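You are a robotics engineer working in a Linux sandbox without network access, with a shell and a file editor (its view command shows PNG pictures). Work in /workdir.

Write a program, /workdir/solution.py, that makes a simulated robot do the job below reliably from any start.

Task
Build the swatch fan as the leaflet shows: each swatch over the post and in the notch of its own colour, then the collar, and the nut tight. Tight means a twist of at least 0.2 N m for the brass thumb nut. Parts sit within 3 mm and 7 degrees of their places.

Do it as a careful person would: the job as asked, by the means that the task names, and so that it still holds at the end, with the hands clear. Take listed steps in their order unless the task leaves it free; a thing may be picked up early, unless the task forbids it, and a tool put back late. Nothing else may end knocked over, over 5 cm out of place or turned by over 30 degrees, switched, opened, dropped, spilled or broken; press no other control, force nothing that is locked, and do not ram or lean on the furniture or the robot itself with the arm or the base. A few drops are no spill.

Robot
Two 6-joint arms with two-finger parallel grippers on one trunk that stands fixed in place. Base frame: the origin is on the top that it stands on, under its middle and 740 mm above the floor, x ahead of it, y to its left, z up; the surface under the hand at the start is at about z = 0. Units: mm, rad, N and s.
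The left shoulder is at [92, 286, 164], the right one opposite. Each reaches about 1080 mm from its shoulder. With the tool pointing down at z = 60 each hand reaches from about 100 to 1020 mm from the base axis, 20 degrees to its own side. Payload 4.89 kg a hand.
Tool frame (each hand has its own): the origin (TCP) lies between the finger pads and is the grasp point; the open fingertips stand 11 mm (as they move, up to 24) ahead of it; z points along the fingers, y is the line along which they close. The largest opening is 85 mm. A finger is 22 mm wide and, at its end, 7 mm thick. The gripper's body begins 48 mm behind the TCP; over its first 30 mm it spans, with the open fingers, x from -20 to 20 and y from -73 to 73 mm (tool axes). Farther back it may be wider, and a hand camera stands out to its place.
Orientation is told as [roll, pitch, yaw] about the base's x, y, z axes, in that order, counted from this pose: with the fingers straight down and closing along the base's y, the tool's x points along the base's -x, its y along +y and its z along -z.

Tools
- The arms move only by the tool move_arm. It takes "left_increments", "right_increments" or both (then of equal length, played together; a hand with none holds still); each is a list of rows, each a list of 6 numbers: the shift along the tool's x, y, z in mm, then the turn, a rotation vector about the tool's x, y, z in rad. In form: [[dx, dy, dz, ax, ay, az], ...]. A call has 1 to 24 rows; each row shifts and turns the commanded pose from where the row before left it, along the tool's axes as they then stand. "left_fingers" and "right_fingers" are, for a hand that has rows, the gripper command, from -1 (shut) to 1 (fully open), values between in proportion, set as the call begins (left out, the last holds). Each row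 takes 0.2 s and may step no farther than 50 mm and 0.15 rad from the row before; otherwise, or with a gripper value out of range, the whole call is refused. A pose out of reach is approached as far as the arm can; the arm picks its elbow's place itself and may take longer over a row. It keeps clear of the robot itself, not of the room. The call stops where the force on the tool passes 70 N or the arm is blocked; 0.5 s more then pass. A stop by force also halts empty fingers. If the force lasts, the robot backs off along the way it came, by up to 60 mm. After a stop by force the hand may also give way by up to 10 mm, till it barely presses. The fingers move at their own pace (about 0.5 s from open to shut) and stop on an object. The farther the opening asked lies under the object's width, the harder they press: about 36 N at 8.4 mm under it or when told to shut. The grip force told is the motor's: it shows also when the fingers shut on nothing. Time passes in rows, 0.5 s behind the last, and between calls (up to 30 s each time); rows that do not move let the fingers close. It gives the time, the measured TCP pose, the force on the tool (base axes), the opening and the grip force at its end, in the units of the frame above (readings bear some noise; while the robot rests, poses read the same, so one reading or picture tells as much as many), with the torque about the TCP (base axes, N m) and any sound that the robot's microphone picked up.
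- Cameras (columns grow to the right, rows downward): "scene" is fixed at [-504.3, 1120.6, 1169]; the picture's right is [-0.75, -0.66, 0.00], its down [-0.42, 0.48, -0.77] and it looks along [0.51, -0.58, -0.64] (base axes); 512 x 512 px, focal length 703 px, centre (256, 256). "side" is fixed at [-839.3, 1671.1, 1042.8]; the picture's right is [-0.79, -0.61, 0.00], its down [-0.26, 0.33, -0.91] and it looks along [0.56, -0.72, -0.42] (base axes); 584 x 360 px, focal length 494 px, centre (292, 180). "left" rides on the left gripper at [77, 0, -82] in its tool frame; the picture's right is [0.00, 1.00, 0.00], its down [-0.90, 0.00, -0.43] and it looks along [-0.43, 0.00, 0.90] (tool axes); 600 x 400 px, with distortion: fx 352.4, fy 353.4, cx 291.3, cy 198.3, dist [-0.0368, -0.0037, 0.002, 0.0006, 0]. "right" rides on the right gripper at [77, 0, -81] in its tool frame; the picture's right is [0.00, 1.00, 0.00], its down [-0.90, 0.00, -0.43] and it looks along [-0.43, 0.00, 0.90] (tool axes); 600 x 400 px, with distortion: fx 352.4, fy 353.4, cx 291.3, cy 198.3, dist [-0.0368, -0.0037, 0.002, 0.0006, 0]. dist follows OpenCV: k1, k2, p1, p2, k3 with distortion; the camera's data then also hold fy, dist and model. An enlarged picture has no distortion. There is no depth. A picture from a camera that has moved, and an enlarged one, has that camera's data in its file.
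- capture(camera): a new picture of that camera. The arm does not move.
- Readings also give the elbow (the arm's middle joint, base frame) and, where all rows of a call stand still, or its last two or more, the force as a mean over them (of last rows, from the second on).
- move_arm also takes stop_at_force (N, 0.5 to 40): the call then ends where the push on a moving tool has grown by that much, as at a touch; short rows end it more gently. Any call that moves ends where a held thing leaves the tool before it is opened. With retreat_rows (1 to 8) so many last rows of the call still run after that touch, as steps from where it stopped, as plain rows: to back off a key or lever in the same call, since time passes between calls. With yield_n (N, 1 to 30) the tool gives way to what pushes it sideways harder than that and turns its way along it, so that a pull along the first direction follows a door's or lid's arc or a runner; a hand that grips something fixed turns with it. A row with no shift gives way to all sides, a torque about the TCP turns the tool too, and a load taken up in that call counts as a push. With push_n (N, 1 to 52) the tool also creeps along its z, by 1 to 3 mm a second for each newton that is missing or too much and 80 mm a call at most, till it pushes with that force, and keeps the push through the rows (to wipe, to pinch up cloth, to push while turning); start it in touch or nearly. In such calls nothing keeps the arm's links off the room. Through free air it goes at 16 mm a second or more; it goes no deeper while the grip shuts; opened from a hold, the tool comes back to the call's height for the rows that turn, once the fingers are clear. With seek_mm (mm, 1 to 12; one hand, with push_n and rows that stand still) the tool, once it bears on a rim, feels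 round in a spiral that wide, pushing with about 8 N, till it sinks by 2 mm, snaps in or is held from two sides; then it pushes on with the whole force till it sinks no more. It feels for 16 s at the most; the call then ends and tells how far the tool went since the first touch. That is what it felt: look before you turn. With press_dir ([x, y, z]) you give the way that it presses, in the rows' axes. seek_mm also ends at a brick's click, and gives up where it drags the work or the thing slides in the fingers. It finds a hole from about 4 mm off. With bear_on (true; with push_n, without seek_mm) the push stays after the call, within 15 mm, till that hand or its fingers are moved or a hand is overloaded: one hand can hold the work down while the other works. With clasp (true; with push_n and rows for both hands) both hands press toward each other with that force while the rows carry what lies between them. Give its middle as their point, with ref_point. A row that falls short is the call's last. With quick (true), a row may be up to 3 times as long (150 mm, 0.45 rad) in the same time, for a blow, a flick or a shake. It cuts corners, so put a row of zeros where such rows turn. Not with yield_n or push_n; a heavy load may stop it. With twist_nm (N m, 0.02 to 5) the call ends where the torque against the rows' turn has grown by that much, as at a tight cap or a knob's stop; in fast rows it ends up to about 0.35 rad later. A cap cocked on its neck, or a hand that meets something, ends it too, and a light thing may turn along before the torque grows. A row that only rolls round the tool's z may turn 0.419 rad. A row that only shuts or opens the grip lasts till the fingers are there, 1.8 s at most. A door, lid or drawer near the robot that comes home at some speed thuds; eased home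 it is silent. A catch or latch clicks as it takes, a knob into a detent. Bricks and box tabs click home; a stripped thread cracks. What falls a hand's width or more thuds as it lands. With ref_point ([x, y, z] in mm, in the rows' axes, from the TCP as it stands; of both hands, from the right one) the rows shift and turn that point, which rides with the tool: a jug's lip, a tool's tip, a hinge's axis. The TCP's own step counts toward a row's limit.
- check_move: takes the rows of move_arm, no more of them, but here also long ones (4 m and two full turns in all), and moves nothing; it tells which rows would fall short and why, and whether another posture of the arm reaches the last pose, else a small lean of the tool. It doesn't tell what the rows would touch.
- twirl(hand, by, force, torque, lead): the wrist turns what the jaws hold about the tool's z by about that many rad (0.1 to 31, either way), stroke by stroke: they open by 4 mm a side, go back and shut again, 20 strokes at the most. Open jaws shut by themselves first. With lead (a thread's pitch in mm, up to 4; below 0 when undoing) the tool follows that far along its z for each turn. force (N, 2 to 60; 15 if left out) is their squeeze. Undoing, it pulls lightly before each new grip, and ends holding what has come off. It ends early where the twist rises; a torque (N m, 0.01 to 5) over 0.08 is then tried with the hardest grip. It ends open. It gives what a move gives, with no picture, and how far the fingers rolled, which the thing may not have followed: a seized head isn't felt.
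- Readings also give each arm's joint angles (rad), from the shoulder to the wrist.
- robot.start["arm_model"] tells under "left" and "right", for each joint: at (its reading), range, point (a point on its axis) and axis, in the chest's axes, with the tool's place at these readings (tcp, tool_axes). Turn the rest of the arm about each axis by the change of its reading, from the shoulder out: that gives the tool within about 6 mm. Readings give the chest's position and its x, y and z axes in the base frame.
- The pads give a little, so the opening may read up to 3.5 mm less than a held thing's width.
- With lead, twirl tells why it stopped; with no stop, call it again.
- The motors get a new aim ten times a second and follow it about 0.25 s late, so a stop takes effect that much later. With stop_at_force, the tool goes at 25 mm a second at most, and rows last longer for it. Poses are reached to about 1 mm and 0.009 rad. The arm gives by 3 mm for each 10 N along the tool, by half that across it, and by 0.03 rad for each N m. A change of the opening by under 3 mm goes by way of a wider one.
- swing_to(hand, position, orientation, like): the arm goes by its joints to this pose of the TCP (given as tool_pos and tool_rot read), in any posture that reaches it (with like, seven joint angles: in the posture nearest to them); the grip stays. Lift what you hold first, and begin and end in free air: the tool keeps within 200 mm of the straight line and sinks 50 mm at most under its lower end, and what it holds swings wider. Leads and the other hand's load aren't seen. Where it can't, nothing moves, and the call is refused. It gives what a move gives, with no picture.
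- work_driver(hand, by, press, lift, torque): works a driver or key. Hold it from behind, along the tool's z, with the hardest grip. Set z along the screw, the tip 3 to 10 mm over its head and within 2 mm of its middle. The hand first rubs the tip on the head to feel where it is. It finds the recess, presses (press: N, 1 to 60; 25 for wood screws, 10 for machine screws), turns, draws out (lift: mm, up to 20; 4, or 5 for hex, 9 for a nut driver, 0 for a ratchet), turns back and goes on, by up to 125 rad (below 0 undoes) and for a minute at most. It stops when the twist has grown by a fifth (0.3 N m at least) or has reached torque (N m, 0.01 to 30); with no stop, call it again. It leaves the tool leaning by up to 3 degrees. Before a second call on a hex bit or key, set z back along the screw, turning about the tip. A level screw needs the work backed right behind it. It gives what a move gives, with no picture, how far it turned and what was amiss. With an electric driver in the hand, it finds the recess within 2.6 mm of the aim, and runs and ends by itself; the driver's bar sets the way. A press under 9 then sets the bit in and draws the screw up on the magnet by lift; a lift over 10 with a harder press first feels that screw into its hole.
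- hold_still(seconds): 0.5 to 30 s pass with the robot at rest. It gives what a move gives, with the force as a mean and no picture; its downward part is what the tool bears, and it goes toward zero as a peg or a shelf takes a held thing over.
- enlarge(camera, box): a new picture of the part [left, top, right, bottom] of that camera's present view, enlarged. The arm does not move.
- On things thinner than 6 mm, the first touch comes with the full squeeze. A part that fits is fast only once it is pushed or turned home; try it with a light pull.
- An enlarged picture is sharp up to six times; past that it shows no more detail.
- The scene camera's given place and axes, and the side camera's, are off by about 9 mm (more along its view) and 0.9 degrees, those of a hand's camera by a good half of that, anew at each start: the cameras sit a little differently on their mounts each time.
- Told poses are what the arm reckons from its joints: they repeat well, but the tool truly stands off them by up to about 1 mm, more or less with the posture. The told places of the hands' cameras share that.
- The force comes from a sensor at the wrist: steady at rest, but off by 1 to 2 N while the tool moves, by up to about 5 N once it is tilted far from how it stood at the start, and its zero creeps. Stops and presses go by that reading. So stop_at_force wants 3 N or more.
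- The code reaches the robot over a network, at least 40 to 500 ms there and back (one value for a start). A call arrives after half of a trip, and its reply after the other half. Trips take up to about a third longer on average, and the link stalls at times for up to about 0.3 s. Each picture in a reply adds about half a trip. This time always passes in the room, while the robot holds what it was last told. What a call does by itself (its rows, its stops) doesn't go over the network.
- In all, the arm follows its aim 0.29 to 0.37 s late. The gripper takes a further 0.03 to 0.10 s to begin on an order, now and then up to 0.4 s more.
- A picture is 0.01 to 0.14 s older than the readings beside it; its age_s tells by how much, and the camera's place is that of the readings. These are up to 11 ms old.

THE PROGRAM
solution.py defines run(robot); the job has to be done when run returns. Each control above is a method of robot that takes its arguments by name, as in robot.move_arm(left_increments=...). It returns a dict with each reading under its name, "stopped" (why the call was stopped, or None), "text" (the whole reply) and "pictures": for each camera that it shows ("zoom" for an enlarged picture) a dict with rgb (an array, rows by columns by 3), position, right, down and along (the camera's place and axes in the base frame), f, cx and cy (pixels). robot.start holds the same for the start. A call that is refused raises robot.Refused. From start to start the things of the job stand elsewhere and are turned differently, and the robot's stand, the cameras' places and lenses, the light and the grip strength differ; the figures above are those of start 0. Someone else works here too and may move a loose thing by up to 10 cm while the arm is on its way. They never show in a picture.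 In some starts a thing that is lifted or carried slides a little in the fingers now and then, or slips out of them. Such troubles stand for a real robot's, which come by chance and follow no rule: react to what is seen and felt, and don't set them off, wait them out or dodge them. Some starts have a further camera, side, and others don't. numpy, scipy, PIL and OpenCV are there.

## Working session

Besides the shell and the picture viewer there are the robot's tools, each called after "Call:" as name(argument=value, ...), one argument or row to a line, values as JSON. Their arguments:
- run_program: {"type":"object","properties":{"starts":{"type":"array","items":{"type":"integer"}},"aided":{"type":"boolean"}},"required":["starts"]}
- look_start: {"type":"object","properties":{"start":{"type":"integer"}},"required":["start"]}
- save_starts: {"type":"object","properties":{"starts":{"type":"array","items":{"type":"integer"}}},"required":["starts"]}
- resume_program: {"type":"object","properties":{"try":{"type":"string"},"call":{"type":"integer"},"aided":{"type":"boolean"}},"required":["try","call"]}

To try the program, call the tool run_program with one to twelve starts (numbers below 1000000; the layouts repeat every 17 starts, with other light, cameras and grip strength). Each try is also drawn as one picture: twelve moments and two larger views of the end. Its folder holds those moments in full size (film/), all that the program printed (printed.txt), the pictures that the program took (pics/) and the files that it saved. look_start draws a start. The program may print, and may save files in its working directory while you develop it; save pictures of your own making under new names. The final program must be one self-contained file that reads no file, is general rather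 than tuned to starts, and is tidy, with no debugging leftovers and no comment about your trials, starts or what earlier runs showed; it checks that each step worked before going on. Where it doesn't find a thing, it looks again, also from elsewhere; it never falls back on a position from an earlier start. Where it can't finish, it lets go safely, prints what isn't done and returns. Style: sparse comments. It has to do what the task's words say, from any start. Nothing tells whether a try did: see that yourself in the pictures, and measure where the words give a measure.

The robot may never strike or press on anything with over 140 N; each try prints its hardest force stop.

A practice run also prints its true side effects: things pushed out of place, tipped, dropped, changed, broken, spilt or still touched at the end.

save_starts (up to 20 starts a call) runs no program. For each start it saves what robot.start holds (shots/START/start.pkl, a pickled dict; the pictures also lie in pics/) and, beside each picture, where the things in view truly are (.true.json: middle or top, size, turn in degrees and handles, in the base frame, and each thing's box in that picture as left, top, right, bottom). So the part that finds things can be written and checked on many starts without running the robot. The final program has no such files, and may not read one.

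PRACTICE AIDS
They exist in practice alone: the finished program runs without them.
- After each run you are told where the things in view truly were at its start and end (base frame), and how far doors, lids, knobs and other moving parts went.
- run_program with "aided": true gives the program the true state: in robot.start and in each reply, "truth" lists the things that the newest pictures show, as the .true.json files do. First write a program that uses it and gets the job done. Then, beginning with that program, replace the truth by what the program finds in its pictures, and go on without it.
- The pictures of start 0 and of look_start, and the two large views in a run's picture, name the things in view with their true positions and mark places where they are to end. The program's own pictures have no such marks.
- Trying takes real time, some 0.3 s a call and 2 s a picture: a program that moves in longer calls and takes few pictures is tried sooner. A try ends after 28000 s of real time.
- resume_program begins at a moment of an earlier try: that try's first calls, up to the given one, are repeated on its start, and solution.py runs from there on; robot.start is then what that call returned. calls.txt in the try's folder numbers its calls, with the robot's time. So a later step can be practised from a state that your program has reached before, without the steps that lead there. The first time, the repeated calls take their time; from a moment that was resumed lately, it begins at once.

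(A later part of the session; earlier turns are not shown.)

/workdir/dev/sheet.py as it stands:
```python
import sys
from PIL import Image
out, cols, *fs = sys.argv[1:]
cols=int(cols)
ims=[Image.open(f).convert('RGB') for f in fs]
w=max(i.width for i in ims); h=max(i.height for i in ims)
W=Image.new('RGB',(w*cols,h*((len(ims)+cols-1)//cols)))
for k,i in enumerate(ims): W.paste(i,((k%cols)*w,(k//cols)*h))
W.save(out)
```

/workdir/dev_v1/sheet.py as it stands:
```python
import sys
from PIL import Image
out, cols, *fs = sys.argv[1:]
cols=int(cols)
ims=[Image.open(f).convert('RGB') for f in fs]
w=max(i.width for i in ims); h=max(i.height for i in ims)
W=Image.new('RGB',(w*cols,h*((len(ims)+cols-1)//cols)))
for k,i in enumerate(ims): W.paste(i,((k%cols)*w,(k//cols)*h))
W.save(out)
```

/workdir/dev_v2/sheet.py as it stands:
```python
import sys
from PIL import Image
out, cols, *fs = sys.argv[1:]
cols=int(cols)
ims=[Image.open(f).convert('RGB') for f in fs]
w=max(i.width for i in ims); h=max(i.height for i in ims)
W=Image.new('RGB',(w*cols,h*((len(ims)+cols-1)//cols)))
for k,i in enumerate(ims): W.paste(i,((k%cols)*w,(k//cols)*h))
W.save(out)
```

```bash
cd /workdir; grep -n "===== orange" -A95 runs/039_start41/log.txt | cut -c1-170
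```

```text
25:[91 211s] ===== orange swatch
26-[94 221s] #10 match orange swatch x1 q=0.93 [300.47 380.6   14.5 ] [0.03 0.01 0.23] err [ 1.47  0.85 -0.51]  cpu 0.3
27-[97 229s] #11 match orange swatch x2 q=0.92 [299.33 380.6   12.88] [0.62 0.63 0.21] err [ 0.35  0.8  -2.8 ]  cpu 0.2
28-[112 244s] plan orange swatch right [30.   0.  22.9] [  0.   0. 180.] twist 2.06 cpu 0.3
29-[116 256s] #12 approach orange swatch q=0.90 moved [-0.63 -1.2   1.5 ] [-0.17  0.02 -0.16]
30-[120 266s]    holding 11.9 grip N 20.7
31-[124 271s] #13 sight orange swatch q=0.65 moved [-0.94  0.84  0.11] [-0.17  0.03  0.26]
32-[124 271s] #14 sight orange swatch q=0.65 moved [-0.94  0.84  0.11] [-0.17  0.03  0.26]
33-[124 271s] #15 sight orange swatch q=0.65 moved [-0.94  0.83  3.3 ] [-0.18  5.61  0.27]
34-[124 271s] #16 sight orange swatch q=0.65 moved [-0.49  0.84 -2.95] [-0.18 -5.56  0.24]
35-[124 271s] #17 sight orange swatch q=0.34 moved [-3.55  1.03  5.63] [0.29 2.58 0.32]
36-[124 271s] #18 sight orange swatch q=0.28 moved [-0.3   1.23 -0.76] [-0.01 -1.68 -0.16]
37-[124 271s] #19 sight stand q=0.62 moved [-0.62 -0.73  1.05] [ 0.01 -0.01 -0.44]
38-[124 271s]    sight stand fit q=0.52 [ 76.51 178.24   1.3 ] [-1.25 -2.38 14.9 ]
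39-[126 279s]    down [ 0.63 -0.57 44.28] stop
40-[128 286s]    down [ 0.64 -1.02 43.71] stop
41-[130 292s]    down [-0.29 -0.95 43.03] stop
42-Trying again: the orange swatch does not go down the post.
43-[135 303s] #20 match stand x1 q=0.39 [ 76.11 178.42   1.57] [-0.98 -2.5  15.08] err [-0.22 -0.69  0.03]  cpu 1.2
44-[139 313s] #21 match stand x2 q=0.46 [ 76.18 178.7    1.81] [-0.92 -2.44 15.08] err [-0.12 -0.45  0.24]  cpu 3.0
45-[144 327s] #22 sight orange swatch q=0.65 moved [ 0.43 -0.    3.7 ] [0.2  6.24 0.03]
46-[144 327s] #23 sight orange swatch q=0.65 moved [ 0.43 -0.    3.7 ] [0.2  6.24 0.03]
47-[144 327s] #24 sight orange swatch q=0.35 moved [-3.02  0.1   4.24] [-0.35  2.42  0.08]
48-[144 327s] #25 sight orange swatch q=0.64 moved [0.39 0.01 0.56] [0.18 0.68 0.02]
49-[144 327s] #26 sight orange swatch q=0.22 moved [0.08 0.27 1.72] [0.14 1.15 0.03]
50-[144 327s] #27 sight orange swatch q=0.63 moved [ 0.99  0.03 -4.05] [ 0.15 -7.67  0.01]
51-[144 327s] #28 sight stand q=0.60 moved [ 0.14 -0.51 -0.26] [ 0.01 -0.   -0.18]
52-[144 327s]    sight stand fit q=0.51 [ 76.53 178.25   1.57] [-0.91 -2.45 14.89]
53-[146 334s]    down [-0.11 -0.31 43.63] stop
54-[148 344s]    down [ 0.2  -0.9  35.79] stop
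55-[150 351s]    down [-0.04 -1.36 32.72] stop
56-[152 357s]    down [-0.1  -0.9  31.86] stop
57-[154 364s]    down [ 0.24 -1.3  28.65] stop
58-[156 370s]    down [ 0.83 -1.25 28.61] stop
59-[158 377s]    down [ 0.77 -1.24 26.11] stop
60-[160 384s]    down [ 1.25 -1.19 25.28] stop
61-[162 391s]    down [ 2.03 -1.42 22.67] stop
62-[164 398s]    down [ 2.5  -1.49 22.4 ] stop
63-[166 404s]    down [ 1.81 -0.83 20.44] stop
64-[168 411s]    down [ 3.02 -1.32 19.64] stop
65-[170 417s]    down [ 2.85 -1.33 19.49] stop
66-[172 423s]    down [ 2.57 -0.96 19.53] stop
67-[174 431s]    down [ 2.43 -1.11 19.81] stop
68-[176 438s]    down [ 2.43 -0.37 19.74] stop
69-Trying again: the orange swatch does not go down the post.
70-[181 449s] #29 match stand x1 q=0.43 [ 75.45 177.39   1.53] [-1.25 -2.39 14.73] err [ 0.23 -0.76 -0.1 ]  cpu 1.6
71-[185 460s] #30 match stand x2 q=0.48 [ 75.39 177.7    2.08] [-1.68 -2.17 14.78] err [ 0.26 -0.15  0.27]  cpu 2.5
72-[186 460s] set down orange swatch [-31.12  -0.15  19.28] [179.69   0.17  10.06]
73-[190 474s]    down [ 203.52 -110.91  -24.41] stop
74-[192 479s]    laid at [297.88 242.4    8.27] [-0.02 -0.58 -1.  ] cpu 0.1
75-[199 496s] #31 match orange swatch x1 q=0.95 [297.56 242.88   5.1 ] [-0.01 -0.52 -0.99] err [-0.47  0.84 -0.35]  cpu 0.2
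76-[202 503s] #32 match orange swatch x2 q=0.94 [297.74 242.92   3.74] [-0.02  0.51 -0.99] err [-0.24  0.87 -2.8 ]  cpu 0.3
77-[216 520s] plan orange swatch right [30.   0.  22.9] [0. 0. 0.] twist -1.01 cpu 0.4
78-[220 529s] #33 approach orange swatch q=0.99 moved [ 1.06 -0.98  2.51] [-0.07 -0.1  -0.09]
79-[224 539s]    holding 11.9 grip N 20.7
80-[228 544s] #34 sight orange swatch q=0.88 moved [-0.28  1.2   0.26] [-0.12  0.34 -0.13]
81-[228 544s] #35 sight stand q=0.45 moved [ 1.01 -0.51 -0.04] [ 0.01 -0.   -0.11]
82-[228 544s]    sight stand fit q=0.41 [ 76.44 177.5    2.09] [-1.67 -2.17 14.67]
83-[230 550s]    down [ 1.07  0.85 43.74] stop
84-[232 557s]    down [ 1.    0.22 43.49] stop
85-[234 564s]    down [ 0.33  0.22 42.65] stop
86-[238 582s]    down [ 0.51  0.34 -1.59] free
87-[247 605s] #36 match orange swatch x1 q=0.60 [ 75.26 179.1   20.17] [-2.23 -1.61 45.05] err [ 0.22  0.36 -2.18]  cpu 2.1
88-[251 616s] #37 match orange swatch x2 q=0.63 [ 75.17 179.27  20.91] [ 0.09  1.14 44.53] err [ 0.69  0.07 -3.15]  cpu 4.0
89-[251 616s]    inspect stand fit q=0.27 [ 76.31 178.62  -0.03] [-1.64 -2.13 14.3 ]
90-[251 616s] sits orange swatch False [ 0.58  1.29 -4.11] [ 3.15  1.71 -0.12]
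91-Trying again: the orange swatch does not sit in its place.
92-[254 624s] #38 match stand x1 q=0.63 [ 75.2  178.33   0.58] [-0.04  0.05 14.26] err [ 0.6  -0.65  0.55]  cpu 1.1
93-[258 634s] #39 match stand x2 q=0.68 [ 74.94 178.84  -0.19] [ 0.05  0.07 14.38] err [ 0.34 -0.11 -0.23]  cpu 0.5
94-[261 642s] #40 match orange swatch x1 q=0.71 [ 74.32 178.94  25.3 ] [ 1.9   2.93 44.46] err [-0.03 -0.34  0.23]  cpu 2.3
95-[265 653s] #41 match orange swatch x2 q=0.73 [ 75.29 179.03  21.31] [-0.04  1.21 44.63] err [ 0.75 -0.1  -2.87]  cpu 2.7
96-[265 653s]    inspect stand fit q=0.45 [ 74.82 179.09  -1.55] [ 0.04  0.08 14.09]
97-[265 653s] sits orange swatch True [ 0.27 -0.34 -0.14] [0.32 1.07 0.54]
98-[265 653s] ===== yellow swatch
99-[271 668s] #42 match yellow swatch x1 q=0.76 [ 302.17 -180.05   13.86] [0.12 0.07 0.09] err [ 1.17  0.04 -1.22]  cpu 0.2
100-[274 676s] #43 match yellow swatch x2 q=0.78 [ 301.82 -180.57   16.36] [0.31 0.9  0.26] err [ 0.86 -0.3   0.41]  cpu 0.3
101-[282 685s] plan yellow swatch right [30.   0.  22.9] [0. 0. 0.] twist -0.33 cpu 0.2
102-[286 696s] #44 approach yellow swatch q=0.98 moved [ 0.17  0.19 -0.62] [-0.04 -0.27 -0.02]
103-[290 705s]    holding 11.9 grip N 20.1
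104-[294 711s] #45 sight yellow swatch q=0.84 moved [-0.06  0.42  0.73] [-0.52 -0.26 -0.08]
105-[294 711s] #46 sight stand q=0.65 moved [ 0.14 -0.97  2.02] [-0.02  0.02  0.18]
106-[294 711s]    sight stand fit q=0.59 [ 75.3  178.2    0.46] [ 0.02  0.1  14.27]
107-[297 722s]    down [ 0.03 -0.46 23.22] stop
108-[300 735s]    down [-0.07 -0.81  0.15] stop
109-[309 757s] #47 match yellow swatch x1 q=0.70 [ 74.87 178.67  26.82] [-0.05  0.55 24.43] err [ 0.43  0.9  -1.75]  cpu 1.6
110-[313 768s] #48 match yellow swatch x2 q=0.70 [ 75.1  178.45  26.45] [ 0.03  0.94 24.35] err [ 0.72  0.61 -2.51]  cpu 2.4
111-[313 768s]    inspect stand fit q=0.46 [ 75.05 179.18  -1.64] [ 0.07  0.02 14.35]
112-[313 768s] sits yellow swatch True [-0.25 -0.65  0.09] [ 0.16  0.9  -0.  ]
113-[313 768s] ===== green swatch
114-[316 777s] #49 match green swatch x1 q=0.88 [300.31 440.01  14.62] [0.04 0.   0.23] err [ 1.31  0.26 -0.38]  cpu 0.3
115-[319 784s] #50 match green swatch x2 q=0.90 [299.23 440.09  13.15] [0.41 0.64 0.2 ] err [ 0.26  0.29 -2.53]  cpu 0.2
116-[321 784s] plan green swatch left [30.   0.  22.9] [0. 0. 0.] twist -0.57 cpu 0.1
117-[324 792s] #51 approach green swatch q=0.97 moved [-0.3   0.18  1.87] [-0.06 -0.08 -0.14]
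118-[328 802s]    holding 11.9 grip N 21.0
119-[332 808s] #52 sight green swatch q=0.89 moved [-0.05  0.14  0.18] [-0.12  0.19  0.02]
120-[332 808s] #53 sight stand q=0.58 moved [-0.39 -0.3   1.93] [-0.01  0.03  0.18]
```

```bash
cd /workdir; python3 dev/sheet.py /tmp/s.jpg 1 runs/039_start34/dbg_045* runs/039_start34/dbg_046* runs/039_start34/dbg_047*; python3 - <<'E'
import pickle
import json,glob
E
ls runs/039_start36; grep -n "===== collar" -A200 runs/039_start48/log.txt | cut -c1-170
```

```text
calls.txt
film
film.png
log.txt
pics
printed.txt
solution.py
97:[310 639s] ===== collar
98-[313 648s] #45 match collar x1 q=0.91 [104.15 -30.16   0.13] [ 0.09  0.34 -0.01] err [0.17 0.83 0.13]  cpu 0.2
99-[317 657s] #46 match collar x2 q=0.93 [104.19 -29.61  -1.29] [ 0.21 -0.38 -0.01] err [ 0.16  1.37 -1.29]  cpu 0.1
100-[318 657s] plan collar left [ 5.29  3.05 27.6 ] [ -37.26   -9.99 -145.94] twist -1.74 cpu 0.2
101-[321 665s] #47 approach collar q=0.87 moved [0.65 0.02 0.74] [-0.01  0.24 -0.  ]
102-[323 668s]    not arrived left (np.float64(4.91567721311263), np.float64(0.006757840408285834)) stopped in row 5 (left hand): the force on the tool changed by as much
103-Trying again: the fingers met something beside the collar.
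104-[328 678s] #48 match stand x1 q=0.60 [ 54.21 222.21   2.18] [  0.77  -3.22 -23.71] err [-0.38  1.48  0.02]  cpu 0.6
105-[332 688s] #49 match stand x2 q=0.56 [ 54.25 222.12   2.08] [  0.96  -3.24 -23.72] err [-0.38  1.26 -0.1 ]  cpu 0.7
106-[336 696s] #50 match collar x1 q=0.93 [103.98 -29.91  -0.54] [ 0.53 -0.3  -0.01] err [-0.04  1.05 -0.54]  cpu 0.2
107-[340 704s] #51 match collar x2 q=0.93 [104.04 -29.78  -1.02] [ 0.19 -0.5  -0.01] err [ 0.01  1.21 -1.02]  cpu 0.1
108-[341 704s] plan collar left [ 6.1 -0.  27.6] [ 44.53  -0.   174.4 ] twist -2.20 cpu 0.2
109-[345 713s] #52 approach collar q=0.91 moved [ 0.83 -0.14  0.67] [-0.03  0.27 -0.  ]
110-[349 721s]    holding 20.4 grip N 39.7
111-[349 721s] set down collar [ 7.76  0.03 27.31] [-174.41    0.19   43.97]
112-[353 734s]    down [208.3   98.88 -57.91] stop
113-[355 738s]    laid at [284.91 228.83   5.67] [  -0.13   -0.11 -150.58] cpu 0.1
114-[359 743s] #53 match collar x1 q=0.94 [284.2  228.99   5.9 ] [  -0.47    0.99 -150.58] err [ 0.23  0.95 -0.1 ]  cpu 0.2
115-[362 748s] #54 match collar x2 q=0.94 [284.47 229.4    5.29] [  -0.46    1.12 -150.57] err [ 0.5   1.35 -0.71]  cpu 0.1
116-[367 748s] plan collar left [ 0.    0.   25.23] [  0.   0. 120.] twist -0.29 cpu 0.2
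117-[371 760s] #55 approach collar q=0.98 moved [0.05 0.01 0.43] [ 0.34  0.04 -0.  ]
118-[375 767s]    holding 21.6 grip N 39.1
119-[383 774s] #56 sight collar q=0.77 moved [-0.07  0.7  -0.41] [ 0.37 -0.37  0.  ]
120-[383 774s] #57 sight stand q=0.57 moved [ 0.13 -0.25 -0.08] [0.01 0.01 0.01]
121-[383 774s]    sight stand fit q=0.63 [ 54.27 221.77   2.  ] [  0.97  -3.24 -23.71]
122-[386 785s]    down [-0.09 -0.42 -1.03] free
123-[392 793s] #58 match collar x1 q=0.81 [ 51.24 222.12  49.63] [ -2.35  -1.14 126.26] err [0.09 2.12 0.62]  cpu 0.2
124-[396 803s] #59 match collar x2 q=0.84 [ 51.28 221.65  49.38] [ -3.5   -1.95 126.23] err [0.06 1.64 0.38]  cpu 0.1
125-[396 803s]    inspect stand fit q=0.41 [ 53.94 221.89   1.57] [  1.01  -3.21 -23.77]
126-[396 803s] sits collar True [ 0.1   0.08 -0.12] [ -0.07   0.29 150.06]
127-[396 803s] ===== nut
128-[400 810s] #60 match nut x1 q=0.96 [336.9  -45.93   6.2 ] [ 0.46  0.63 -9.14] err [-0.03  1.02 -0.3 ]  cpu 0.2
129-[403 816s] #61 match nut x2 q=0.97 [337.04 -45.39   4.79] [ 0.36 -0.02 -9.31] err [ 0.04  1.57 -1.71]  cpu 0.2
130-[408 816s] plan nut left [ 0.   0.  26.6] [  0.   0. -30.] twist 0.10 cpu 0.3
131-[411 822s] #62 approach nut q=1.00 moved [-0.05 -0.06  1.03] [-0.12  0.17 -0.09]
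132-[415 830s]    holding 24.8 grip N 40.5
133-[423 837s] #63 sight nut q=0.83 moved [ 0.3  -0.18 -0.7 ] [ 0.07  0.   -0.28]
134-[423 837s] #64 sight stand q=0.57 moved [0.5  0.14 0.45] [ 0.   -0.   -0.04]
135-[423 837s]    sight stand fit q=0.76 [ 54.65 221.68   2.07] [  1.02  -3.22 -23.82]
136-[425 843s]    down [-0.47  0.22 -0.68] stop
137-[431 851s] #65 match nut x1 q=0.98 [ 50.39 222.64  64.26] [  2.81  -2.14 -90.86] err [0.03 2.59 0.75]  cpu 0.1
138-[435 861s] #66 match nut x2 q=0.95 [ 50.02 222.07  63.3 ] [  3.11  -2.26 -90.7 ] err [-0.37  2.01 -0.22]  cpu 0.2
139-[435 861s]    inspect stand fit q=0.39 [ 53.71 221.81   0.8 ] [  1.01  -3.18 -23.64]
140-[435 861s] sits nut True [-0.34  0.54  0.61] [  0.2    0.09 -67.09]
141-[440 861s] plan nut left [ 0.   0.  26.6] [ 0.  0. 90.] twist 0.96 cpu 0.1
142-[444 870s] #67 approach nut q=0.99 moved [ 0.58 -0.48  0.66] [-0.09  0.06 -0.09]
143-[447 903s] STOP twirl the arm has no room for the strokes
144-[447 903s] twirl left 0.052 3 the arm has no room for the strokes twist 0.85
145-[454 904s] plan nut left [ 0.   0.  26.6] [ 0.  0. 90.] twist 0.87 cpu 0.1
146-[457 909s] #68 approach nut q=0.20 moved [10.15  3.73  1.09] [-0.08  0.01  3.55]
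147-Trying again: the nut is no longer where it was.
148-[461 914s] #69 match stand x1 q=0.34 [ 33.53 224.96   3.67] [ -0.02  -0.21 -23.22] err [-0.04  1.6   0.8 ]  cpu 2.3
149-[463 914s] #70 match stand x1 q=0.34 [ 33.55 224.9    4.54] [  0.1   -0.4  -23.15] err [-0.14  1.54  1.78]  cpu 1.9
150-[467 928s] #71 match stand x2 q=0.46 [ 34.84 224.46   1.23] [  0.74  -2.56 -22.5 ] err [-0.04  1.35 -0.3 ]  cpu 4.7
151-[467 928s] ===== nut
152-[470 939s] #72 match nut x1 q=0.96 [ 32.78 224.51  65.3 ] [  2.65  -1.47 -93.9 ] err [1.48 1.44 1.79]  cpu 0.2
153-[475 948s] #73 match nut x2 q=0.95 [ 31.77 224.97  63.9 ] [  2.24  -0.93 -93.81] err [0.54 1.88 0.4 ]  cpu 0.3
154-[475 948s]    inspect stand fit q=0.42 [ 34.6  224.93  -0.29] [  0.75  -2.56 -22.55]
155-[475 948s] sits nut False [0.01 0.33 2.25] [ -0.27   0.82 -71.28]
156-[483 948s] plan nut left [ 0.   0.  26.6] [0. 0. 0.] twist -0.60 cpu 0.3
157-[487 959s] #74 approach nut q=0.99 moved [ 0.16  0.16 -0.51] [ 0.31 -0.22 -0.03]
158-[491 966s]    holding 26.0 grip N 39.4
159-[498 969s] #75 sight nut q=0.87 moved [-0.53 -0.27 -1.09] [-1.92  8.75  0.26]
160-[498 969s] #76 sight stand q=0.16 moved [-3.29  0.14  0.29] [ 0.   -0.   -0.28]
161-[498 969s]    sight stand fit q=0.11 [ 31.69 226.23  -0.13] [  0.76  -2.56 -22.83]
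162-Trying again: the post is no longer where it was.
163-[502 974s] #77 match stand x1 q=0.52 [ 28.98 237.56   2.37] [  0.21  -1.24 -29.35] err [0.04 1.73 0.09]  cpu 1.9
164-[506 984s] #78 match stand x2 q=0.60 [ 29.63 237.52   0.94] [  0.76  -2.13 -29.31] err [ 0.11  1.53 -0.91]  cpu 0.8
165-[510 984s] set down nut [ 0.09 -0.22 28.51] [  -0.14 -171.53   -2.86]
166-[514 998s]    down [227.89 117.97 -67.34] stop
167-[516 1002s]    laid at [286.11 228.8    5.56] [ 0.19  0.13 -0.37] cpu 0.1
168-[520 1006s] #79 match nut x1 q=0.95 [284.69 228.65   5.78] [-0.1   0.28 -0.31] err [-0.28  0.66 -0.72]  cpu 0.2
169-[523 1013s] #80 match nut x2 q=0.87 [285.   229.     5.65] [1.24 0.86 0.03] err [ 0.1   0.86 -0.86]  cpu 0.3
170-[660 1042s] plan nut right [ 0.   0.  26.6] [ 0.  0. 60.] twist 0.02 cpu 3.1
171-[664 1051s] #81 approach nut q=1.00 moved [ 2.03 -1.1   1.36] [-0.6  -0.41  0.09]
172-[668 1059s]    holding 24.8 grip N 39.6
173-[672 1063s] #82 sight nut q=0.76 moved [ 0.37  0.31 -0.42] [ 0.49 -0.61 -0.37]
174-[672 1063s] #83 sight stand q=0.54 moved [1.52 0.65 0.38] [ 0.01 -0.01 -0.23]
175-[672 1063s]    sight stand fit q=0.71 [ 31.24 237.33   1.38] [  0.77  -2.15 -29.54]
176-[674 1070s]    down [-0.21  0.17  0.67] stop
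177-[683 1091s] #84 match nut x1 q=0.96 [ 26.42 237.64  65.67] [ 2.26 -1.61 25.31] err [0.3  1.35 2.17]  cpu 0.2
178-[688 1100s] #85 match nut x2 q=0.95 [ 26.19 237.22  64.32] [ 0.68 -2.5  25.4 ] err [-0.07  1.09  0.81]  cpu 0.3
179-[688 1100s]    inspect stand fit q=0.35 [ 29.35 237.48   1.08] [  0.81  -2.15 -29.73]
180-[688 1100s] sits nut False [-2.3  -1.18  1.09] [ 1.05  0.02 54.93]
181-Trying again: the nut does not sit in its place.
182-[692 1108s] #86 match stand x1 q=0.56 [ 29.52 236.57   2.04] [  0.76  -2.12 -29.27] err [0.02 0.6  0.18]  cpu 0.6
183-[696 1118s] #87 match stand x2 q=0.55 [ 29.52 237.03   1.7 ] [  0.78  -1.95 -29.32] err [ 0.1   1.   -0.26]  cpu 2.1
184-[700 1128s] #88 match nut x1 q=1.00 [ 26.62 237.66  65.74] [ 1.01 -2.13 25.35] err [0.41 1.5  2.23]  cpu 0.2
185-[704 1136s] #89 match nut x2 q=0.97 [ 27.2  237.36  63.76] [-0.32 -2.87 25.19] err [0.88 1.33 0.26]  cpu 0.3
186-[704 1136s]    inspect stand fit q=0.35 [ 29.41 237.48   1.  ] [  0.8   -1.95 -28.82]
187-[704 1136s] sits nut True [-0.06  0.2   0.8 ] [ 0.05 -0.81 54.02]
188-[722 1154s] plan nut right [ 0.   0.  26.6] [ 0.  0. 60.] twist 0.06 cpu 0.3
189-[726 1163s] #90 approach nut q=1.00 moved [ 0.82 -1.34  0.59] [-0.08 -0.34  0.2 ]
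190-[729 1220s] twirl right 14.992 6 None twist -2.37
191-[732 1221s] plan nut right [ 0.   0.  26.6] [  0.   0. 180.] twist -0.28 cpu 0.1
192-[736 1231s] #91 approach nut q=0.99 moved [ 0.34  0.52 -0.65] [ 0.32  0.16 -6.66]
193-[739 1298s] twirl right 14.992 7 None twist 0.33
194-[742 1300s] plan nut right [ 0.   0.  26.6] [  0.   0. 150.] twist -0.19 cpu 0.1
195-[745 1306s] #92 approach nut q=0.99 moved [ 0.42 -0.85 -0.67] [ 0.39 -0.1   0.44]
196-[748 1348s] STOP twirl the twist at the wrist rose to the torque asked for
197-[748 1348s] twirl right 7.976 5 the twist at the wrist rose to the torque asked for twist -1.16
198-[751 1350s] plan nut right [ 0.   0.  26.6] [  -0.   -0. -150.] twist -0.11 cpu 0.1
199-[755 1358s] #93 approach nut q=1.00 moved [ 0.56  0.13 -0.5 ] [0.17 0.36 6.89]
200-[789 1415s] wrench (0.27, 0) 0.274 calls 32
201-[797 1435s] #94 match nut x1 q=0.97 [ 26.95 239.57  59.84] [   1.89    2.39 -139.62] err [-0.14  1.32  2.34]  cpu 0.1
202-[801 1444s] #95 match nut x2 q=0.96 [ 26.87 239.31  58.33] [   3.59    0.07 -139.56] err [-0.42  1.2   0.82]  cpu 0.2
203-[801 1444s]    inspect stand fit q=0.13 [ 29.32 238.54   1.43] [  0.8   -1.94 -28.49]
204-[805 1452s] #96 match stand x1 q=0.39 [ 29.31 239.12   4.24] [  0.34  -0.68 -43.09] err [0.52 1.14 1.55]  cpu 1.9
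205-[810 1467s] #97 match stand x2 q=0.54 [ 30.41 239.16   1.47] [  1.26  -2.75 -42.93] err [ 0.35  1.2  -0.27]  cpu 3.1
206-[810 1467s] review red swatch [0.64]
207-[810 1467s] review orange swatch [0.66]
208-[810 1467s] review yellow swatch [0.7]
209-[810 1467s] review green swatch [0.7]
210-[810 1467s] review blue swatch [0.71]
211-[810 1467s] review purple swatch [0.73]
212-The fan is built, and the nut bore 0.27 N m.
213-[813 1480s] end; cpu 108
```

View /tmp/s.jpg

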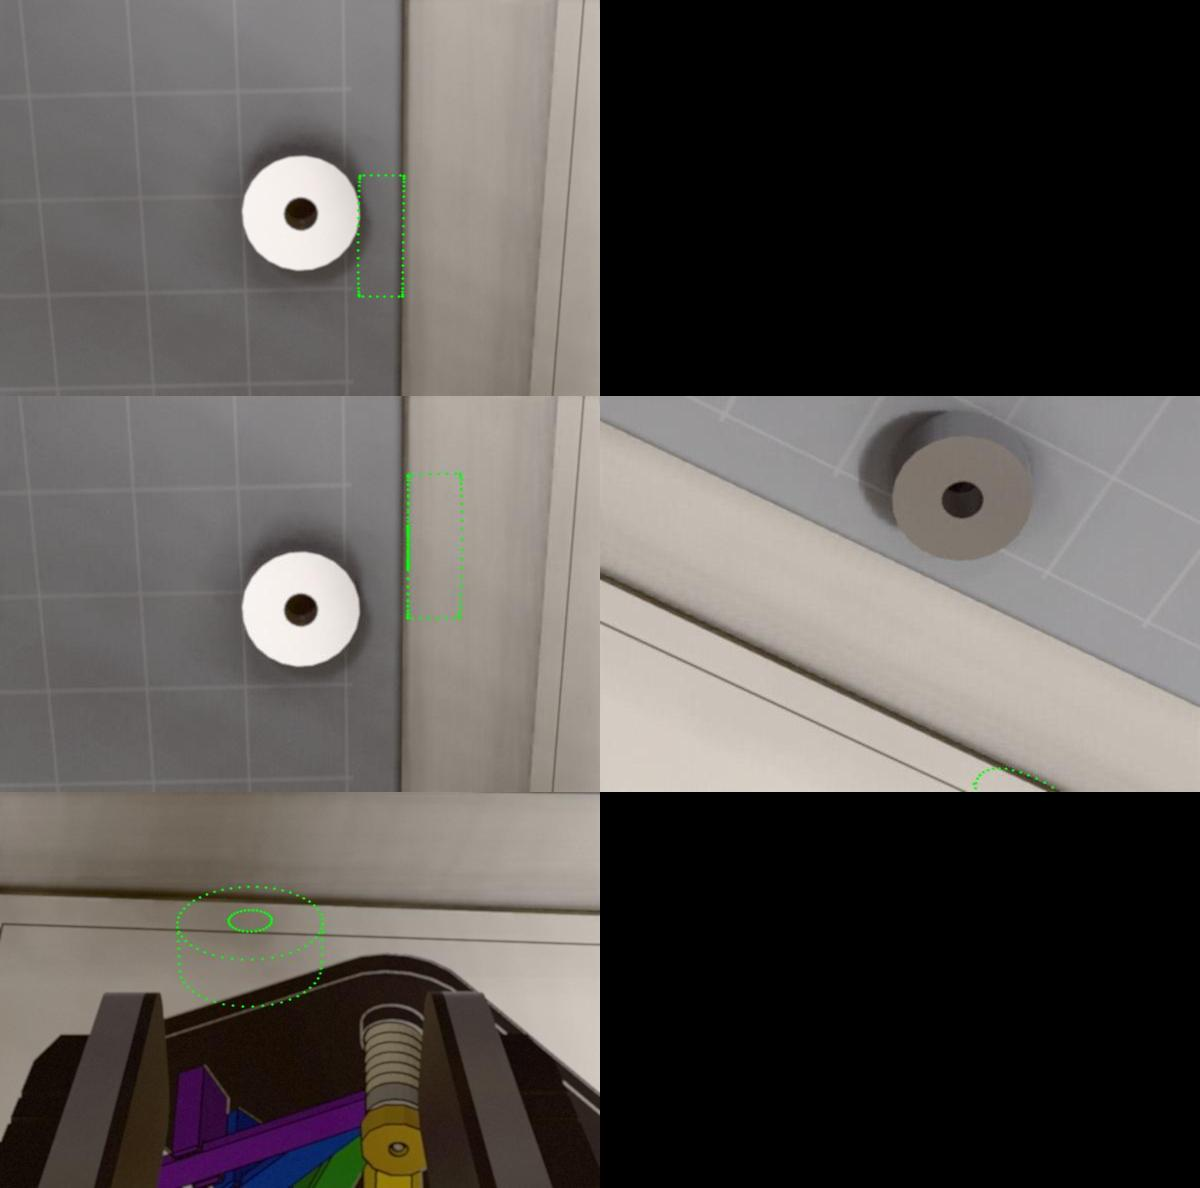

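```bash
cd /workdir; head -24 runs/039_start41/log.txt | cut -c1-170; grep -n "===== collar" -A200 runs/039_start41/log.txt | cut -c1-170; python3 dev/sheet.py /tmp/s.jpg 1 runs/039_start41/dbg_013* runs/039_start41/dbg_019* runs/039_start41/dbg_034* runs/039_start41/dbg_035*
```

```text
[11 19s] camera right 1.0 [ 4.46 -7.6   5.49] [-0.37  0.08  0.21]
[22 35s] camera left 1.0 [ 1.75 -2.67 -4.35] [ 0.06 -0.01  0.  ]
[26 42s] find 4 views [('collar', 'err [-0.36  0.04 -0.  ]'), ('nut', 'err [ 0.1  -1.22 -0.5 ]')] cpu 7.3
[26 42s] explored [('stand', 'err [2.14 1.66 0.28]'), ('red swatch', 'err [ 0.04 -1.15 -2.75]'), ('orange swatch', 'err [-1.77  2.04 -0.2 ]'), ('yellow swatch', 'err [ 1.
[29 60s] #1 match stand x1 q=0.56 [ 74.65 176.93   4.64] [-0.04 -0.07 16.41] err [0.62 0.26 1.68]  cpu 0.3
[33 69s] #2 match stand x2 q=0.72 [ 75.93 176.23   1.03] [-1.36 -2.34 16.23] err [ 0.46  0.05 -0.66]  cpu 0.4
[33 69s] ===== red swatch
[38 81s] #3 match red swatch x1 q=0.73 [301.81 -59.79  12.79] [0.12 0.03 0.08] err [ 0.81  0.29 -2.24]  cpu 1.8
[41 90s] #4 match red swatch x2 q=0.72 [301.48 -60.37  16.  ] [0.15 1.15 0.28] err [ 0.52 -0.08 -0.23]  cpu 2.3
[56 111s] plan red swatch right [30.   0.  22.9] [0. 0. 0.] twist -0.61 cpu 0.3
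[59 118s] #5 approach red swatch q=0.93 moved [ 0.12 -0.06 -0.48] [ 0.   -0.31 -0.03]
[63 128s]    holding 11.9 grip N 20.9
[67 134s] #6 sight red swatch q=0.88 moved [-0.07 -0.12  1.5 ] [0.16 3.25 0.3 ]
[67 134s] #7 sight stand q=0.70 moved [ 0.13 -0.32  0.7 ] [-0.02  0.01 -0.09]
[67 134s]    sight stand fit q=0.61 [ 76.19 176.08   1.75] [-1.38 -2.33 16.14]
[70 145s]    down [ 0.33 -0.   33.34] stop
[72 152s]    down [ 0.63 -0.19 32.48] stop
[74 159s]    down [ 1.27 -0.11 23.32] stop
[76 170s]    down [1.62 0.11 6.87] stop
[78 178s]    down [2.84 0.23 0.46] stop
[87 201s] #8 match red swatch x1 q=0.75 [ 75.72 180.14  18.5 ] [-2.42 -1.58 65.44] err [-0.08  0.69 -1.49]  cpu 0.2
[91 211s] #9 match red swatch x2 q=0.71 [ 75.91 179.73  17.56] [-1.6  -0.62 65.34] err [ 0.3   0.22 -2.79]  cpu 3.6
[91 211s]    inspect stand fit q=0.41 [ 76.93 179.05   0.25] [-1.27 -2.37 15.34]
[91 211s] sits red swatch True [ 0.26  0.4  -0.66] [1.08 0.51 0.01]
158:[427 1043s] ===== collar
159-[431 1056s] #70 match collar x1 q=0.96 [281.86 504.3    5.86] [0.27 0.08 0.  ] err [ 0.86  0.29 -0.14]  cpu 0.1
160-[435 1064s] #71 match collar x2 q=0.96 [281.07 503.97   4.4 ] [ 0.39  0.57 -0.  ] err [ 0.11 -0.06 -1.6 ]  cpu 0.2
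161-[459 1064s] plan collar left [ 1.57  2.73 27.22] [-7.5  12.99 59.68] twist 0.08 cpu 0.7
162-[462 1083s] #72 approach collar q=0.98 moved [ 0.35 -0.24  1.31] [-0.12 -0.11 -0.  ]
163-[466 1093s]    holding 20.3 grip N 20.5
164-[471 1101s] #73 sight collar q=0.86 moved [ 0.8  -0.76 -1.37] [-0.14  0.2   0.  ]
165-[471 1101s] #74 sight stand q=0.52 moved [-0.38 -0.67  2.15] [-0.01 -0.01  0.28]
166-[471 1101s]    sight stand fit q=0.63 [ 75.76 178.83  -0.39] [ 0.1   0.14 14.81]
167-[474 1114s]    down [-0.31  0.05 -0.31] stop
168-[480 1124s] #75 match collar x1 q=0.88 [ 75.14 179.66  47.11] [  -0.13   -0.07 -105.18] err [ 0.15  0.67 -0.89]  cpu 0.1
169-[484 1133s] #76 match collar x2 q=0.81 [ 75.46 179.12  45.94] [   0.31   -0.2  -105.18] err [ 0.44  0.12 -2.06]  cpu 0.2
170-[484 1133s]    inspect stand fit q=0.41 [ 75.65 179.11  -2.3 ] [ 0.12  0.16 14.46]
171-[484 1133s] sits collar True [-0.3   0.17  0.24] [   0.36   -0.47 -119.64]
172-[484 1133s] ===== nut
173-[490 1148s] #77 match nut x1 q=1.00 [ 211.29 -122.68    5.6 ] [-1.96  1.42 15.67] err [ 0.42 -1.44 -0.91]  cpu 0.2
174-[494 1157s] #78 match nut x2 q=0.94 [ 211.66 -122.4     5.99] [ 0.1  -0.21 15.65] err [ 0.64 -1.41 -0.51]  cpu 0.2
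175-[498 1164s] plan nut left [ 0.   0.  26.6] [ -0.  -0. -90.] twist -0.24 cpu 0.5
176-[502 1175s] #79 approach nut q=1.00 moved [0.69 2.05 0.01] [ 0.04  0.09 -0.  ]
177-[506 1184s]    holding 25.9 grip N 21.1
178-[510 1190s] #80 sight nut q=0.94 moved [ 0.34 -0.01 -0.16] [-0.11 -0.85 -5.46]
179-[510 1190s] #81 sight stand q=0.50 moved [-0.29 -0.01  0.83] [-0.    0.01  0.32]
180-[510 1190s]    sight stand fit q=0.80 [ 75.3  179.02  -1.47] [ 0.11  0.16 14.78]
181-[512 1197s]    down [-0.18  0.46  1.34] stop
182-[518 1207s] #82 match nut x1 q=0.98 [ 74.89 179.51  62.53] [ 0.72 -0.09 44.07] err [-0.09  1.43  1.03]  cpu 0.1
183-[522 1217s] #83 match nut x2 q=0.95 [ 75.56 178.81  60.86] [ 0.28 -0.17 43.82] err [ 0.55  0.78 -0.64]  cpu 0.3
184-[522 1217s]    inspect stand fit q=0.45 [ 75.47 179.4   -2.89] [ 0.11  0.13 14.46]
185-[522 1217s] sits nut True [-0.2  -0.45  1.75] [ 0.1  -0.29 29.36]
186-[524 1217s] plan nut left [ 0.   0.  26.6] [ -0.  -0. -90.] twist 0.12 cpu 0.1
187-[528 1230s] #84 approach nut q=1.00 moved [0.07 0.5  1.22] [ 0.05 -0.01  0.23]
188-[531 1289s] twirl left 14.992 6 None twist -2.28
189-[534 1291s] plan nut left [ 0.   0.  26.6] [ 0.  0. 30.] twist -0.21 cpu 0.1
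190-[538 1302s] #85 approach nut q=0.98 moved [-0.29  0.14  0.96] [ 0.06  0.08 -0.09]
191-[541 1361s] twirl left 14.992 6 None twist -2.63
192-[544 1363s] plan nut left [ 0.   0.  26.6] [  0.   0. 180.] twist -0.03 cpu 0.1
193-[548 1375s] #86 approach nut q=1.00 moved [ 0.87  0.61 -0.49] [-0.03 -0.06  7.26]
194-[551 1420s] STOP twirl the twist at the wrist rose to the torque asked for
195-[551 1420s] twirl left 8.29 5 the twist at the wrist rose to the torque asked for twist -1.60
196-[554 1422s] plan nut left [ 0.   0.  26.6] [ -0.  -0. -90.] twist -0.03 cpu 0.1
197-[558 1432s] #87 approach nut q=1.00 moved [-0.31  0.33 -0.05] [ 0.01 -0.02  7.26]
198-[599 1515s] wrench (0.27, 0) 0.253 calls 39
199-[604 1522s] #88 match nut x1 q=0.98 [ 72.93 183.85  56.43] [-0.12 -0.03 35.75] err [0.92 1.86 0.93]  cpu 0.1
200-[608 1532s] #89 match nut x2 q=0.96 [ 72.85 182.66  54.47] [-0.07  0.56 35.91] err [ 0.9   0.68 -1.03]  cpu 0.2
201-[608 1532s]    inspect stand fit q=0.18 [ 74.56 181.07  -3.48] [ 0.13  0.13 14.76]
202-[611 1536s] #90 match stand x1 q=0.55 [ 73.74 181.9    0.26] [-0.   -0.22 11.72] err [ 1.35 -0.7   0.4 ]  cpu 1.3
203-[615 1547s] #91 match stand x2 q=0.47 [ 72.7  182.59  -0.41] [ 0.09 -0.05 11.67] err [ 0.43 -0.09 -0.38]  cpu 3.0
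204-[615 1547s] review red swatch [0.6]
205-[615 1547s] review orange swatch [0.55]
206-[615 1547s] review yellow swatch [0.52]
207-[615 1547s] review green swatch [0.59]
208-[615 1547s] review blue swatch [0.58]
209-[615 1547s] review purple swatch [0.62]
210-The fan is built, and the nut bore 0.25 N m.
211-[617 1557s] end; cpu 92
```

View /tmp/s.jpg

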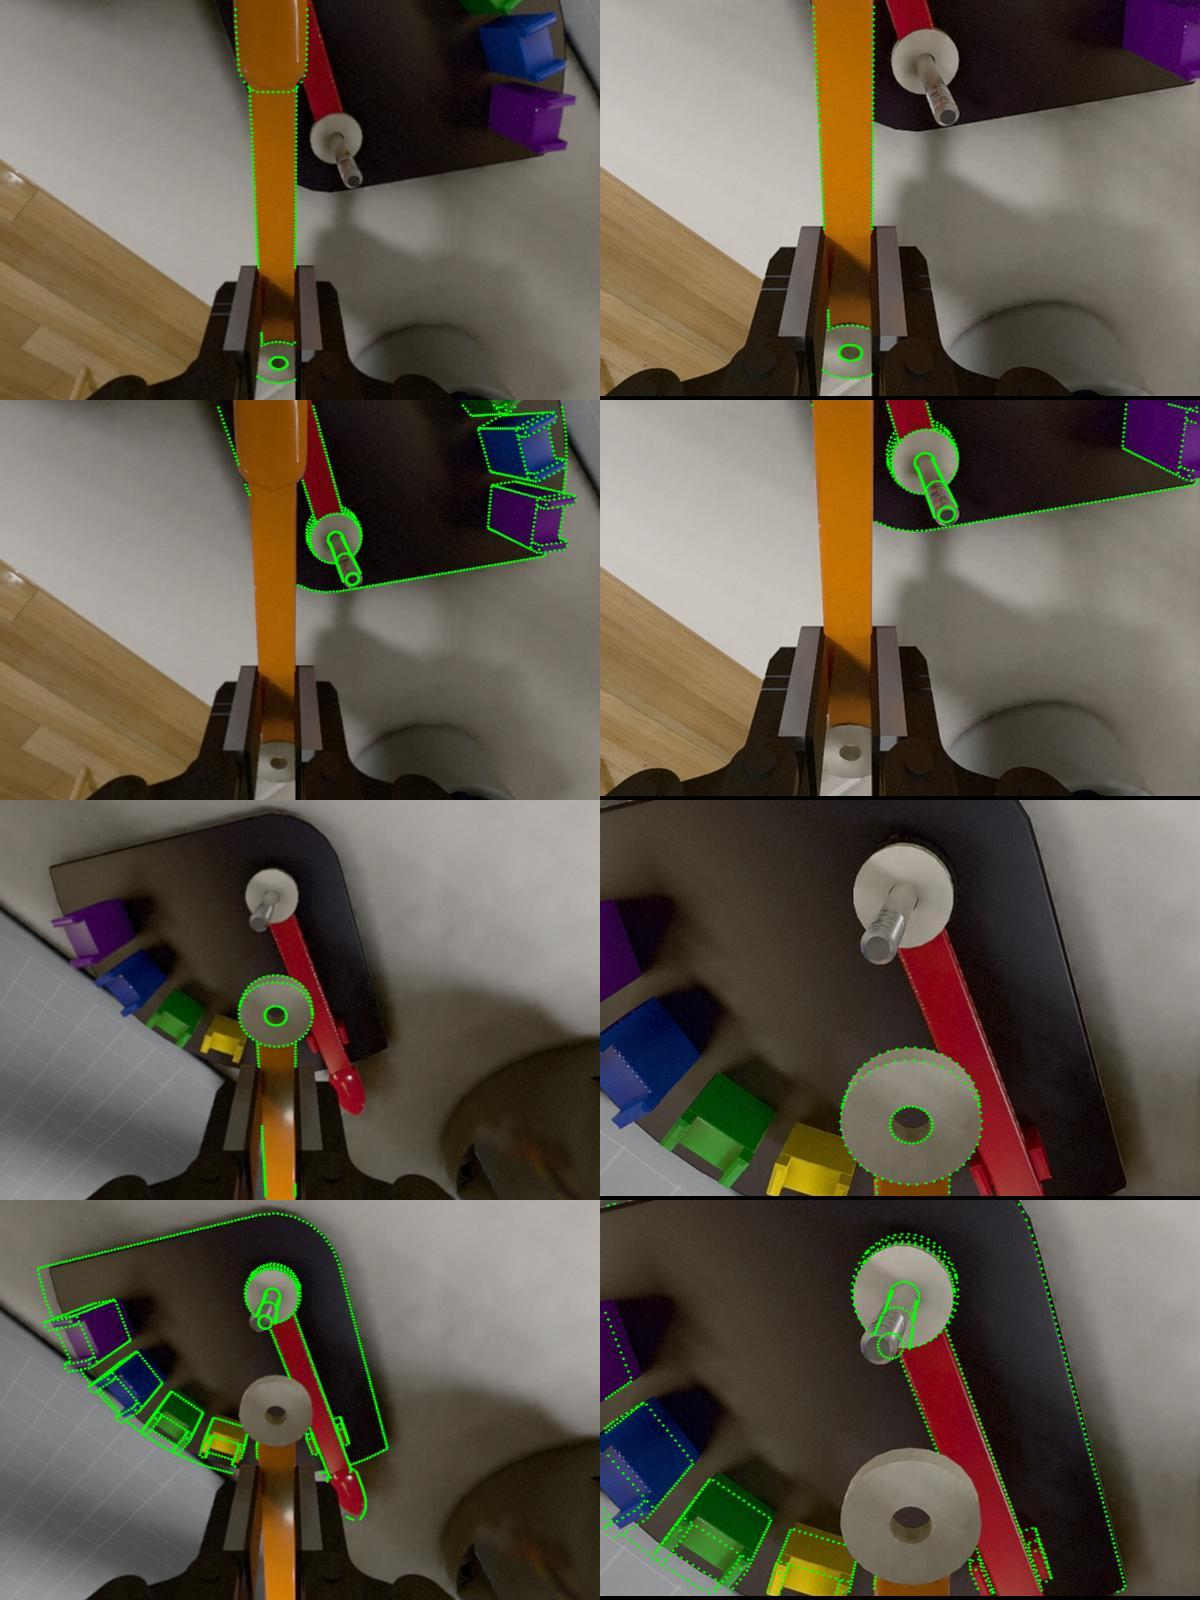

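```bash
cd /workdir; for r in runs/033_* runs/039_start34 runs/039_start41 runs/039_start48; do echo $r; grep -E "=====|   down|holding" $r/log.txt | sed -E 's/\[[0-9]+ [0-9]+s\] +//; s/down //; s/ +/ /g' | tr '\n' ' ' | sed 's/=====/\n /g' | cut -c1-330; echo; done; grep -h "commanded pose now" -r runs/*/printed.txt runs/*/log.txt | cut -c1-600 | awk '{ if (length($0)>m) {m=length($0); l=$0} } END {print l}'
```

```text
runs/033_start12

  red swatch holding 11.9 grip N 25.3 [-0.49 0.15 0.14] stop 
  orange swatch holding 11.9 grip N 24.3 [-0.44 0.21 44.5 ] stop [-0.3 -0.07 27.88] stop [0.11 0.32 0.63] stop 
  yellow swatch holding 11.9 grip N 24.9 [0.11 0.11 0.18] stop 
  green swatch holding 11.9 grip N 24.8 [ 0.21 0.02 -0.19] stop 
  blue swatch holding 11.9 grip N 24.3 [-0.07 -0.21 -0.44] free 
  purple swatch holding 11.9 grip N 24.7 [ 0.26 -0.31 0.72] stop 
  collar holding 21.6 grip N 25.0 [-0.06 -0.1 3.25] stop [-0.1 -0.17 3.25] stop [-0.03 -0.29 3.25] stop [-0. -0.52 3.25] stop [ 0.17 -0.53 3.35] stop [ 0.03 -0.78 3.35] stop [ 0.9 -1.03 19.63] stop [-0.06 -0.36 2.43] stop [ 0.04 -0.44 2.43] stop [ 0.13 -0.55 2.43] stop [ 0.15 -0.59 2.43] stop [ 0.35 -0.53 2.42] stop [ 0.57 -0.53
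  nut holding 25.9 grip N 24.6 [-0.75 -0.06 0.17] stop 

runs/033_start14

  red swatch holding 12.0 grip N 31.7 [ 1.14 0.48 51.32] stop [ 0.31 -0.07 34.35] stop [ 0.47 0.53 33.97] stop [ 0.61 0.54 33.85] stop [ 0.68 0.53 33.82] stop [ 0.65 0.57 33.71] stop [ 0.81 0.39 33.75] stop holding 12.0 grip N 31.3 [-0.25 0.55 34.17] stop [-0.13 0.44 34.17] stop [-0.21 0.65 34.07] stop [-0.55 0.87 1.39] stop 
  orange swatch holding 12.0 grip N 31.8 [-0.02 0.07 28.58] stop [ 0.01 -0.22 28.43] stop [ 0.2 0.2 28.1] stop [-0.31 0.18 11.32] stop [ 0.17 -0. 0.4 ] stop 
  yellow swatch holding 12.0 grip N 31.8 [ 0.45 0.43 23.59] stop [0.01 0.77 0.84] stop 
  green swatch holding 12.0 grip N 31.5 holding 12.0 grip N 32.0 [ 0.36 -0.15 0.4 ] stop 
  blue swatch holding 12.0 grip N 32.2 [-0.14 0.42 13.39] stop [ 0.25 0.45 13.41] stop [ 0.14 0.54 13.29] stop [-0.09 0.66 13.28] stop [ 0.32 0.41 12.9 ] stop [ 0.22 0.59 12.98] stop [-0.02 1.24 29.78] stop [-0.49 0.87 12.47] stop [ 0.14 0.79 12.11] stop [-0.16 1.05 12.2 ] stop [-0.41 0.79 4.5 ] stop [-0.37 0.83 1.39] stop 
  purple swatch holding 12.0 grip N 32.0 holding 12.0 grip N 31.9 [ 0.69 -0.19 8.43] stop [ 0.69 -0.15 8.33] stop [ 0.49 -0.21 7.95] stop [ 0.61 -0.17 7.43] stop [ 0.55 -0. 5.27] stop [ 0.64 -0.3 0.03] free 
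  collar 

runs/033_start2

  red swatch holding 12.0 grip N 27.9 [ 0.16 0.2 33.45] stop [0.02 0.36 0.68] stop 
  orange swatch holding 12.0 grip N 28.2 [-0.52 -0.34 27.94] stop [-0.52 -0.16 0.66] stop 
  yellow swatch holding 12.0 grip N 27.6 [-0.83 -0.47 -0.96] free 
  green swatch holding 12.0 grip N 28.0 [0.02 0.8 0.14] stop 
  blue swatch holding 12.0 grip N 27.4 [-0.32 0.28 0.31] stop 
  purple swatch holding 12.0 grip N 28.0 [-0.37 -0.44 23.53] stop [-0.19 -0.46 7.79] stop [-0.11 -0.36 -0.36] stop 
  collar 

runs/033_start3

  red swatch holding 12.0 grip N 22.1 [-0.4 -0.56 33.5 ] stop [-0.58 -0.51 0.71] stop 
  orange swatch holding 12.0 grip N 21.9 [-0.07 0.32 0.74] stop 
  yellow swatch holding 12.0 grip N 21.8 [ 0.18 0.7 22.84] stop [ 0.11 0.35 -0.21] stop 
  green swatch holding 12.0 grip N 21.5 [-0.32 -0.19 -0.07] stop 
  blue swatch holding 12.0 grip N 22.2 [ 0.11 0.45 13.2 ] stop [-0.23 0.03 0.26] stop 
  purple swatch holding 12.0 grip N 21.7 [-0.3 0.38 24.49] stop [-0.03 0.49 7.96] stop [0.2 0.08 0.43] stop 
  collar holding 21.2 grip N 21.4 [1.08 0.24 3.51] stop [0.16 0.33 3.31] stop [0.94 0.23 0.21] stop 
  nut holding 24.8 grip N 22.1 [-0.56 0.24 -0.29] stop 

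runs/039_start34

  red swatch holding 12.0 grip N 41.5 [-0.47 -0.35 1.07] stop 
  orange swatch holding 12.0 grip N 41.8 [-0.2 0.59 4.88] stop [-0.19 1.63 0.72] stop 
  yellow swatch holding 12.0 grip N 41.4 [-0.07 -0.44 0.09] stop 
  green swatch holding 12.0 grip N 41.8 [0.21 0.37 0.79] stop 
  blue swatch holding 12.0 grip N 41.8 [-0.01 -0.08 29.84] stop [ 0.1 -1.14 13.46] stop [ 0.11 -1.33 13.46] stop [ 0.31 -1.27 0.5 ] stop 
  purple swatch holding 12.0 grip N 41.8 [-0.35 -0.56 8.49] stop [-0.68 -0.73 8.39] stop [-0.63 -0.65 0.49] stop 
  collar 

runs/039_start41

  red swatch holding 11.9 grip N 20.9 [ 0.33 -0. 33.34] stop [ 0.63 -0.19 32.48] stop [ 1.27 -0.11 23.32] stop [1.62 0.11 6.87] stop [2.84 0.23 0.46] stop 
  orange swatch holding 11.9 grip N 20.7 [ 0.63 -0.57 44.28] stop [ 0.64 -1.02 43.71] stop [-0.29 -0.95 43.03] stop [-0.11 -0.31 43.63] stop [ 0.2 -0.9 35.79] stop [-0.04 -1.36 32.72] stop [-0.1 -0.9 31.86] stop [ 0.24 -1.3 28.65] stop [ 0.83 -1.25 28.61] stop [ 0.77 -1.24 26.11] stop [ 1.25 -1.19 25.28] stop [ 2.03 -1.42 22.67]
  yellow swatch holding 11.9 grip N 20.1 [ 0.03 -0.46 23.22] stop [-0.07 -0.81 0.15] stop 
  green swatch holding 11.9 grip N 21.0 [ 0.69 0.32 17.73] stop [ 0.3 0.25 -0.04] stop 
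  blue swatch holding 11.9 grip N 21.2 [-0.08 -0.17 0.04] stop 
  purple swatch holding 11.9 grip N 20.6 [ 0.26 0.18 15.89] stop [0.52 0.47 8.08] stop [0.77 0.32 0.77] stop 
  collar holding 20.3 grip N 20.5 [-0.31 0.05 -0.31] stop 
  nut holding 25.9 grip N 21.1 [-0.18 0.46 1.34] stop 

runs/039_start48

  red swatch holding 12.0 grip N 39.7 [ 0.5 0.13 49.9 ] stop [ 0.74 0.19 42.3 ] stop [ 0.99 0.57 33.7 ] stop [0.91 0.2 0.63] stop 
  orange swatch holding 12.0 grip N 39.7 [ 0.26 0.52 29.03] stop [-0.02 0.6 1.05] stop 
  yellow swatch holding 12.0 grip N 39.4 [-0.07 0.33 23.42] stop [0.22 1.22 0.66] stop 
  green swatch holding 12.0 grip N 39.6 [ 0.17 -0.8 0.98] stop 
  blue swatch holding 12.0 grip N 39.4 [-0.31 0.24 0.37] stop 
  purple swatch holding 12.0 grip N 39.9 [ 0.31 -0.57 8.62] stop [ 0.51 -0.63 0.73] stop 
  collar holding 20.4 grip N 39.7 [208.3 98.88 -57.91] stop holding 21.6 grip N 39.1 [-0.09 -0.42 -1.03] free 
  nut holding 24.8 grip N 40.5 [-0.47 0.22 -0.68] stop 
  nut holding 26.0 grip N 39.4 [227.89 117.97 -67.34] stop holding 24.8 grip N 39.6 [-0.21 0.17 0.67] stop 

[576 1104s]    not arrived right (np.float64(6.2941625841473385), np.float64(0.0031657003742468896)) stopped in row 3 (right hand): the force on the tool changed by as much as was asked; the commanded pose now lies on the row's line, as far along as t
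```

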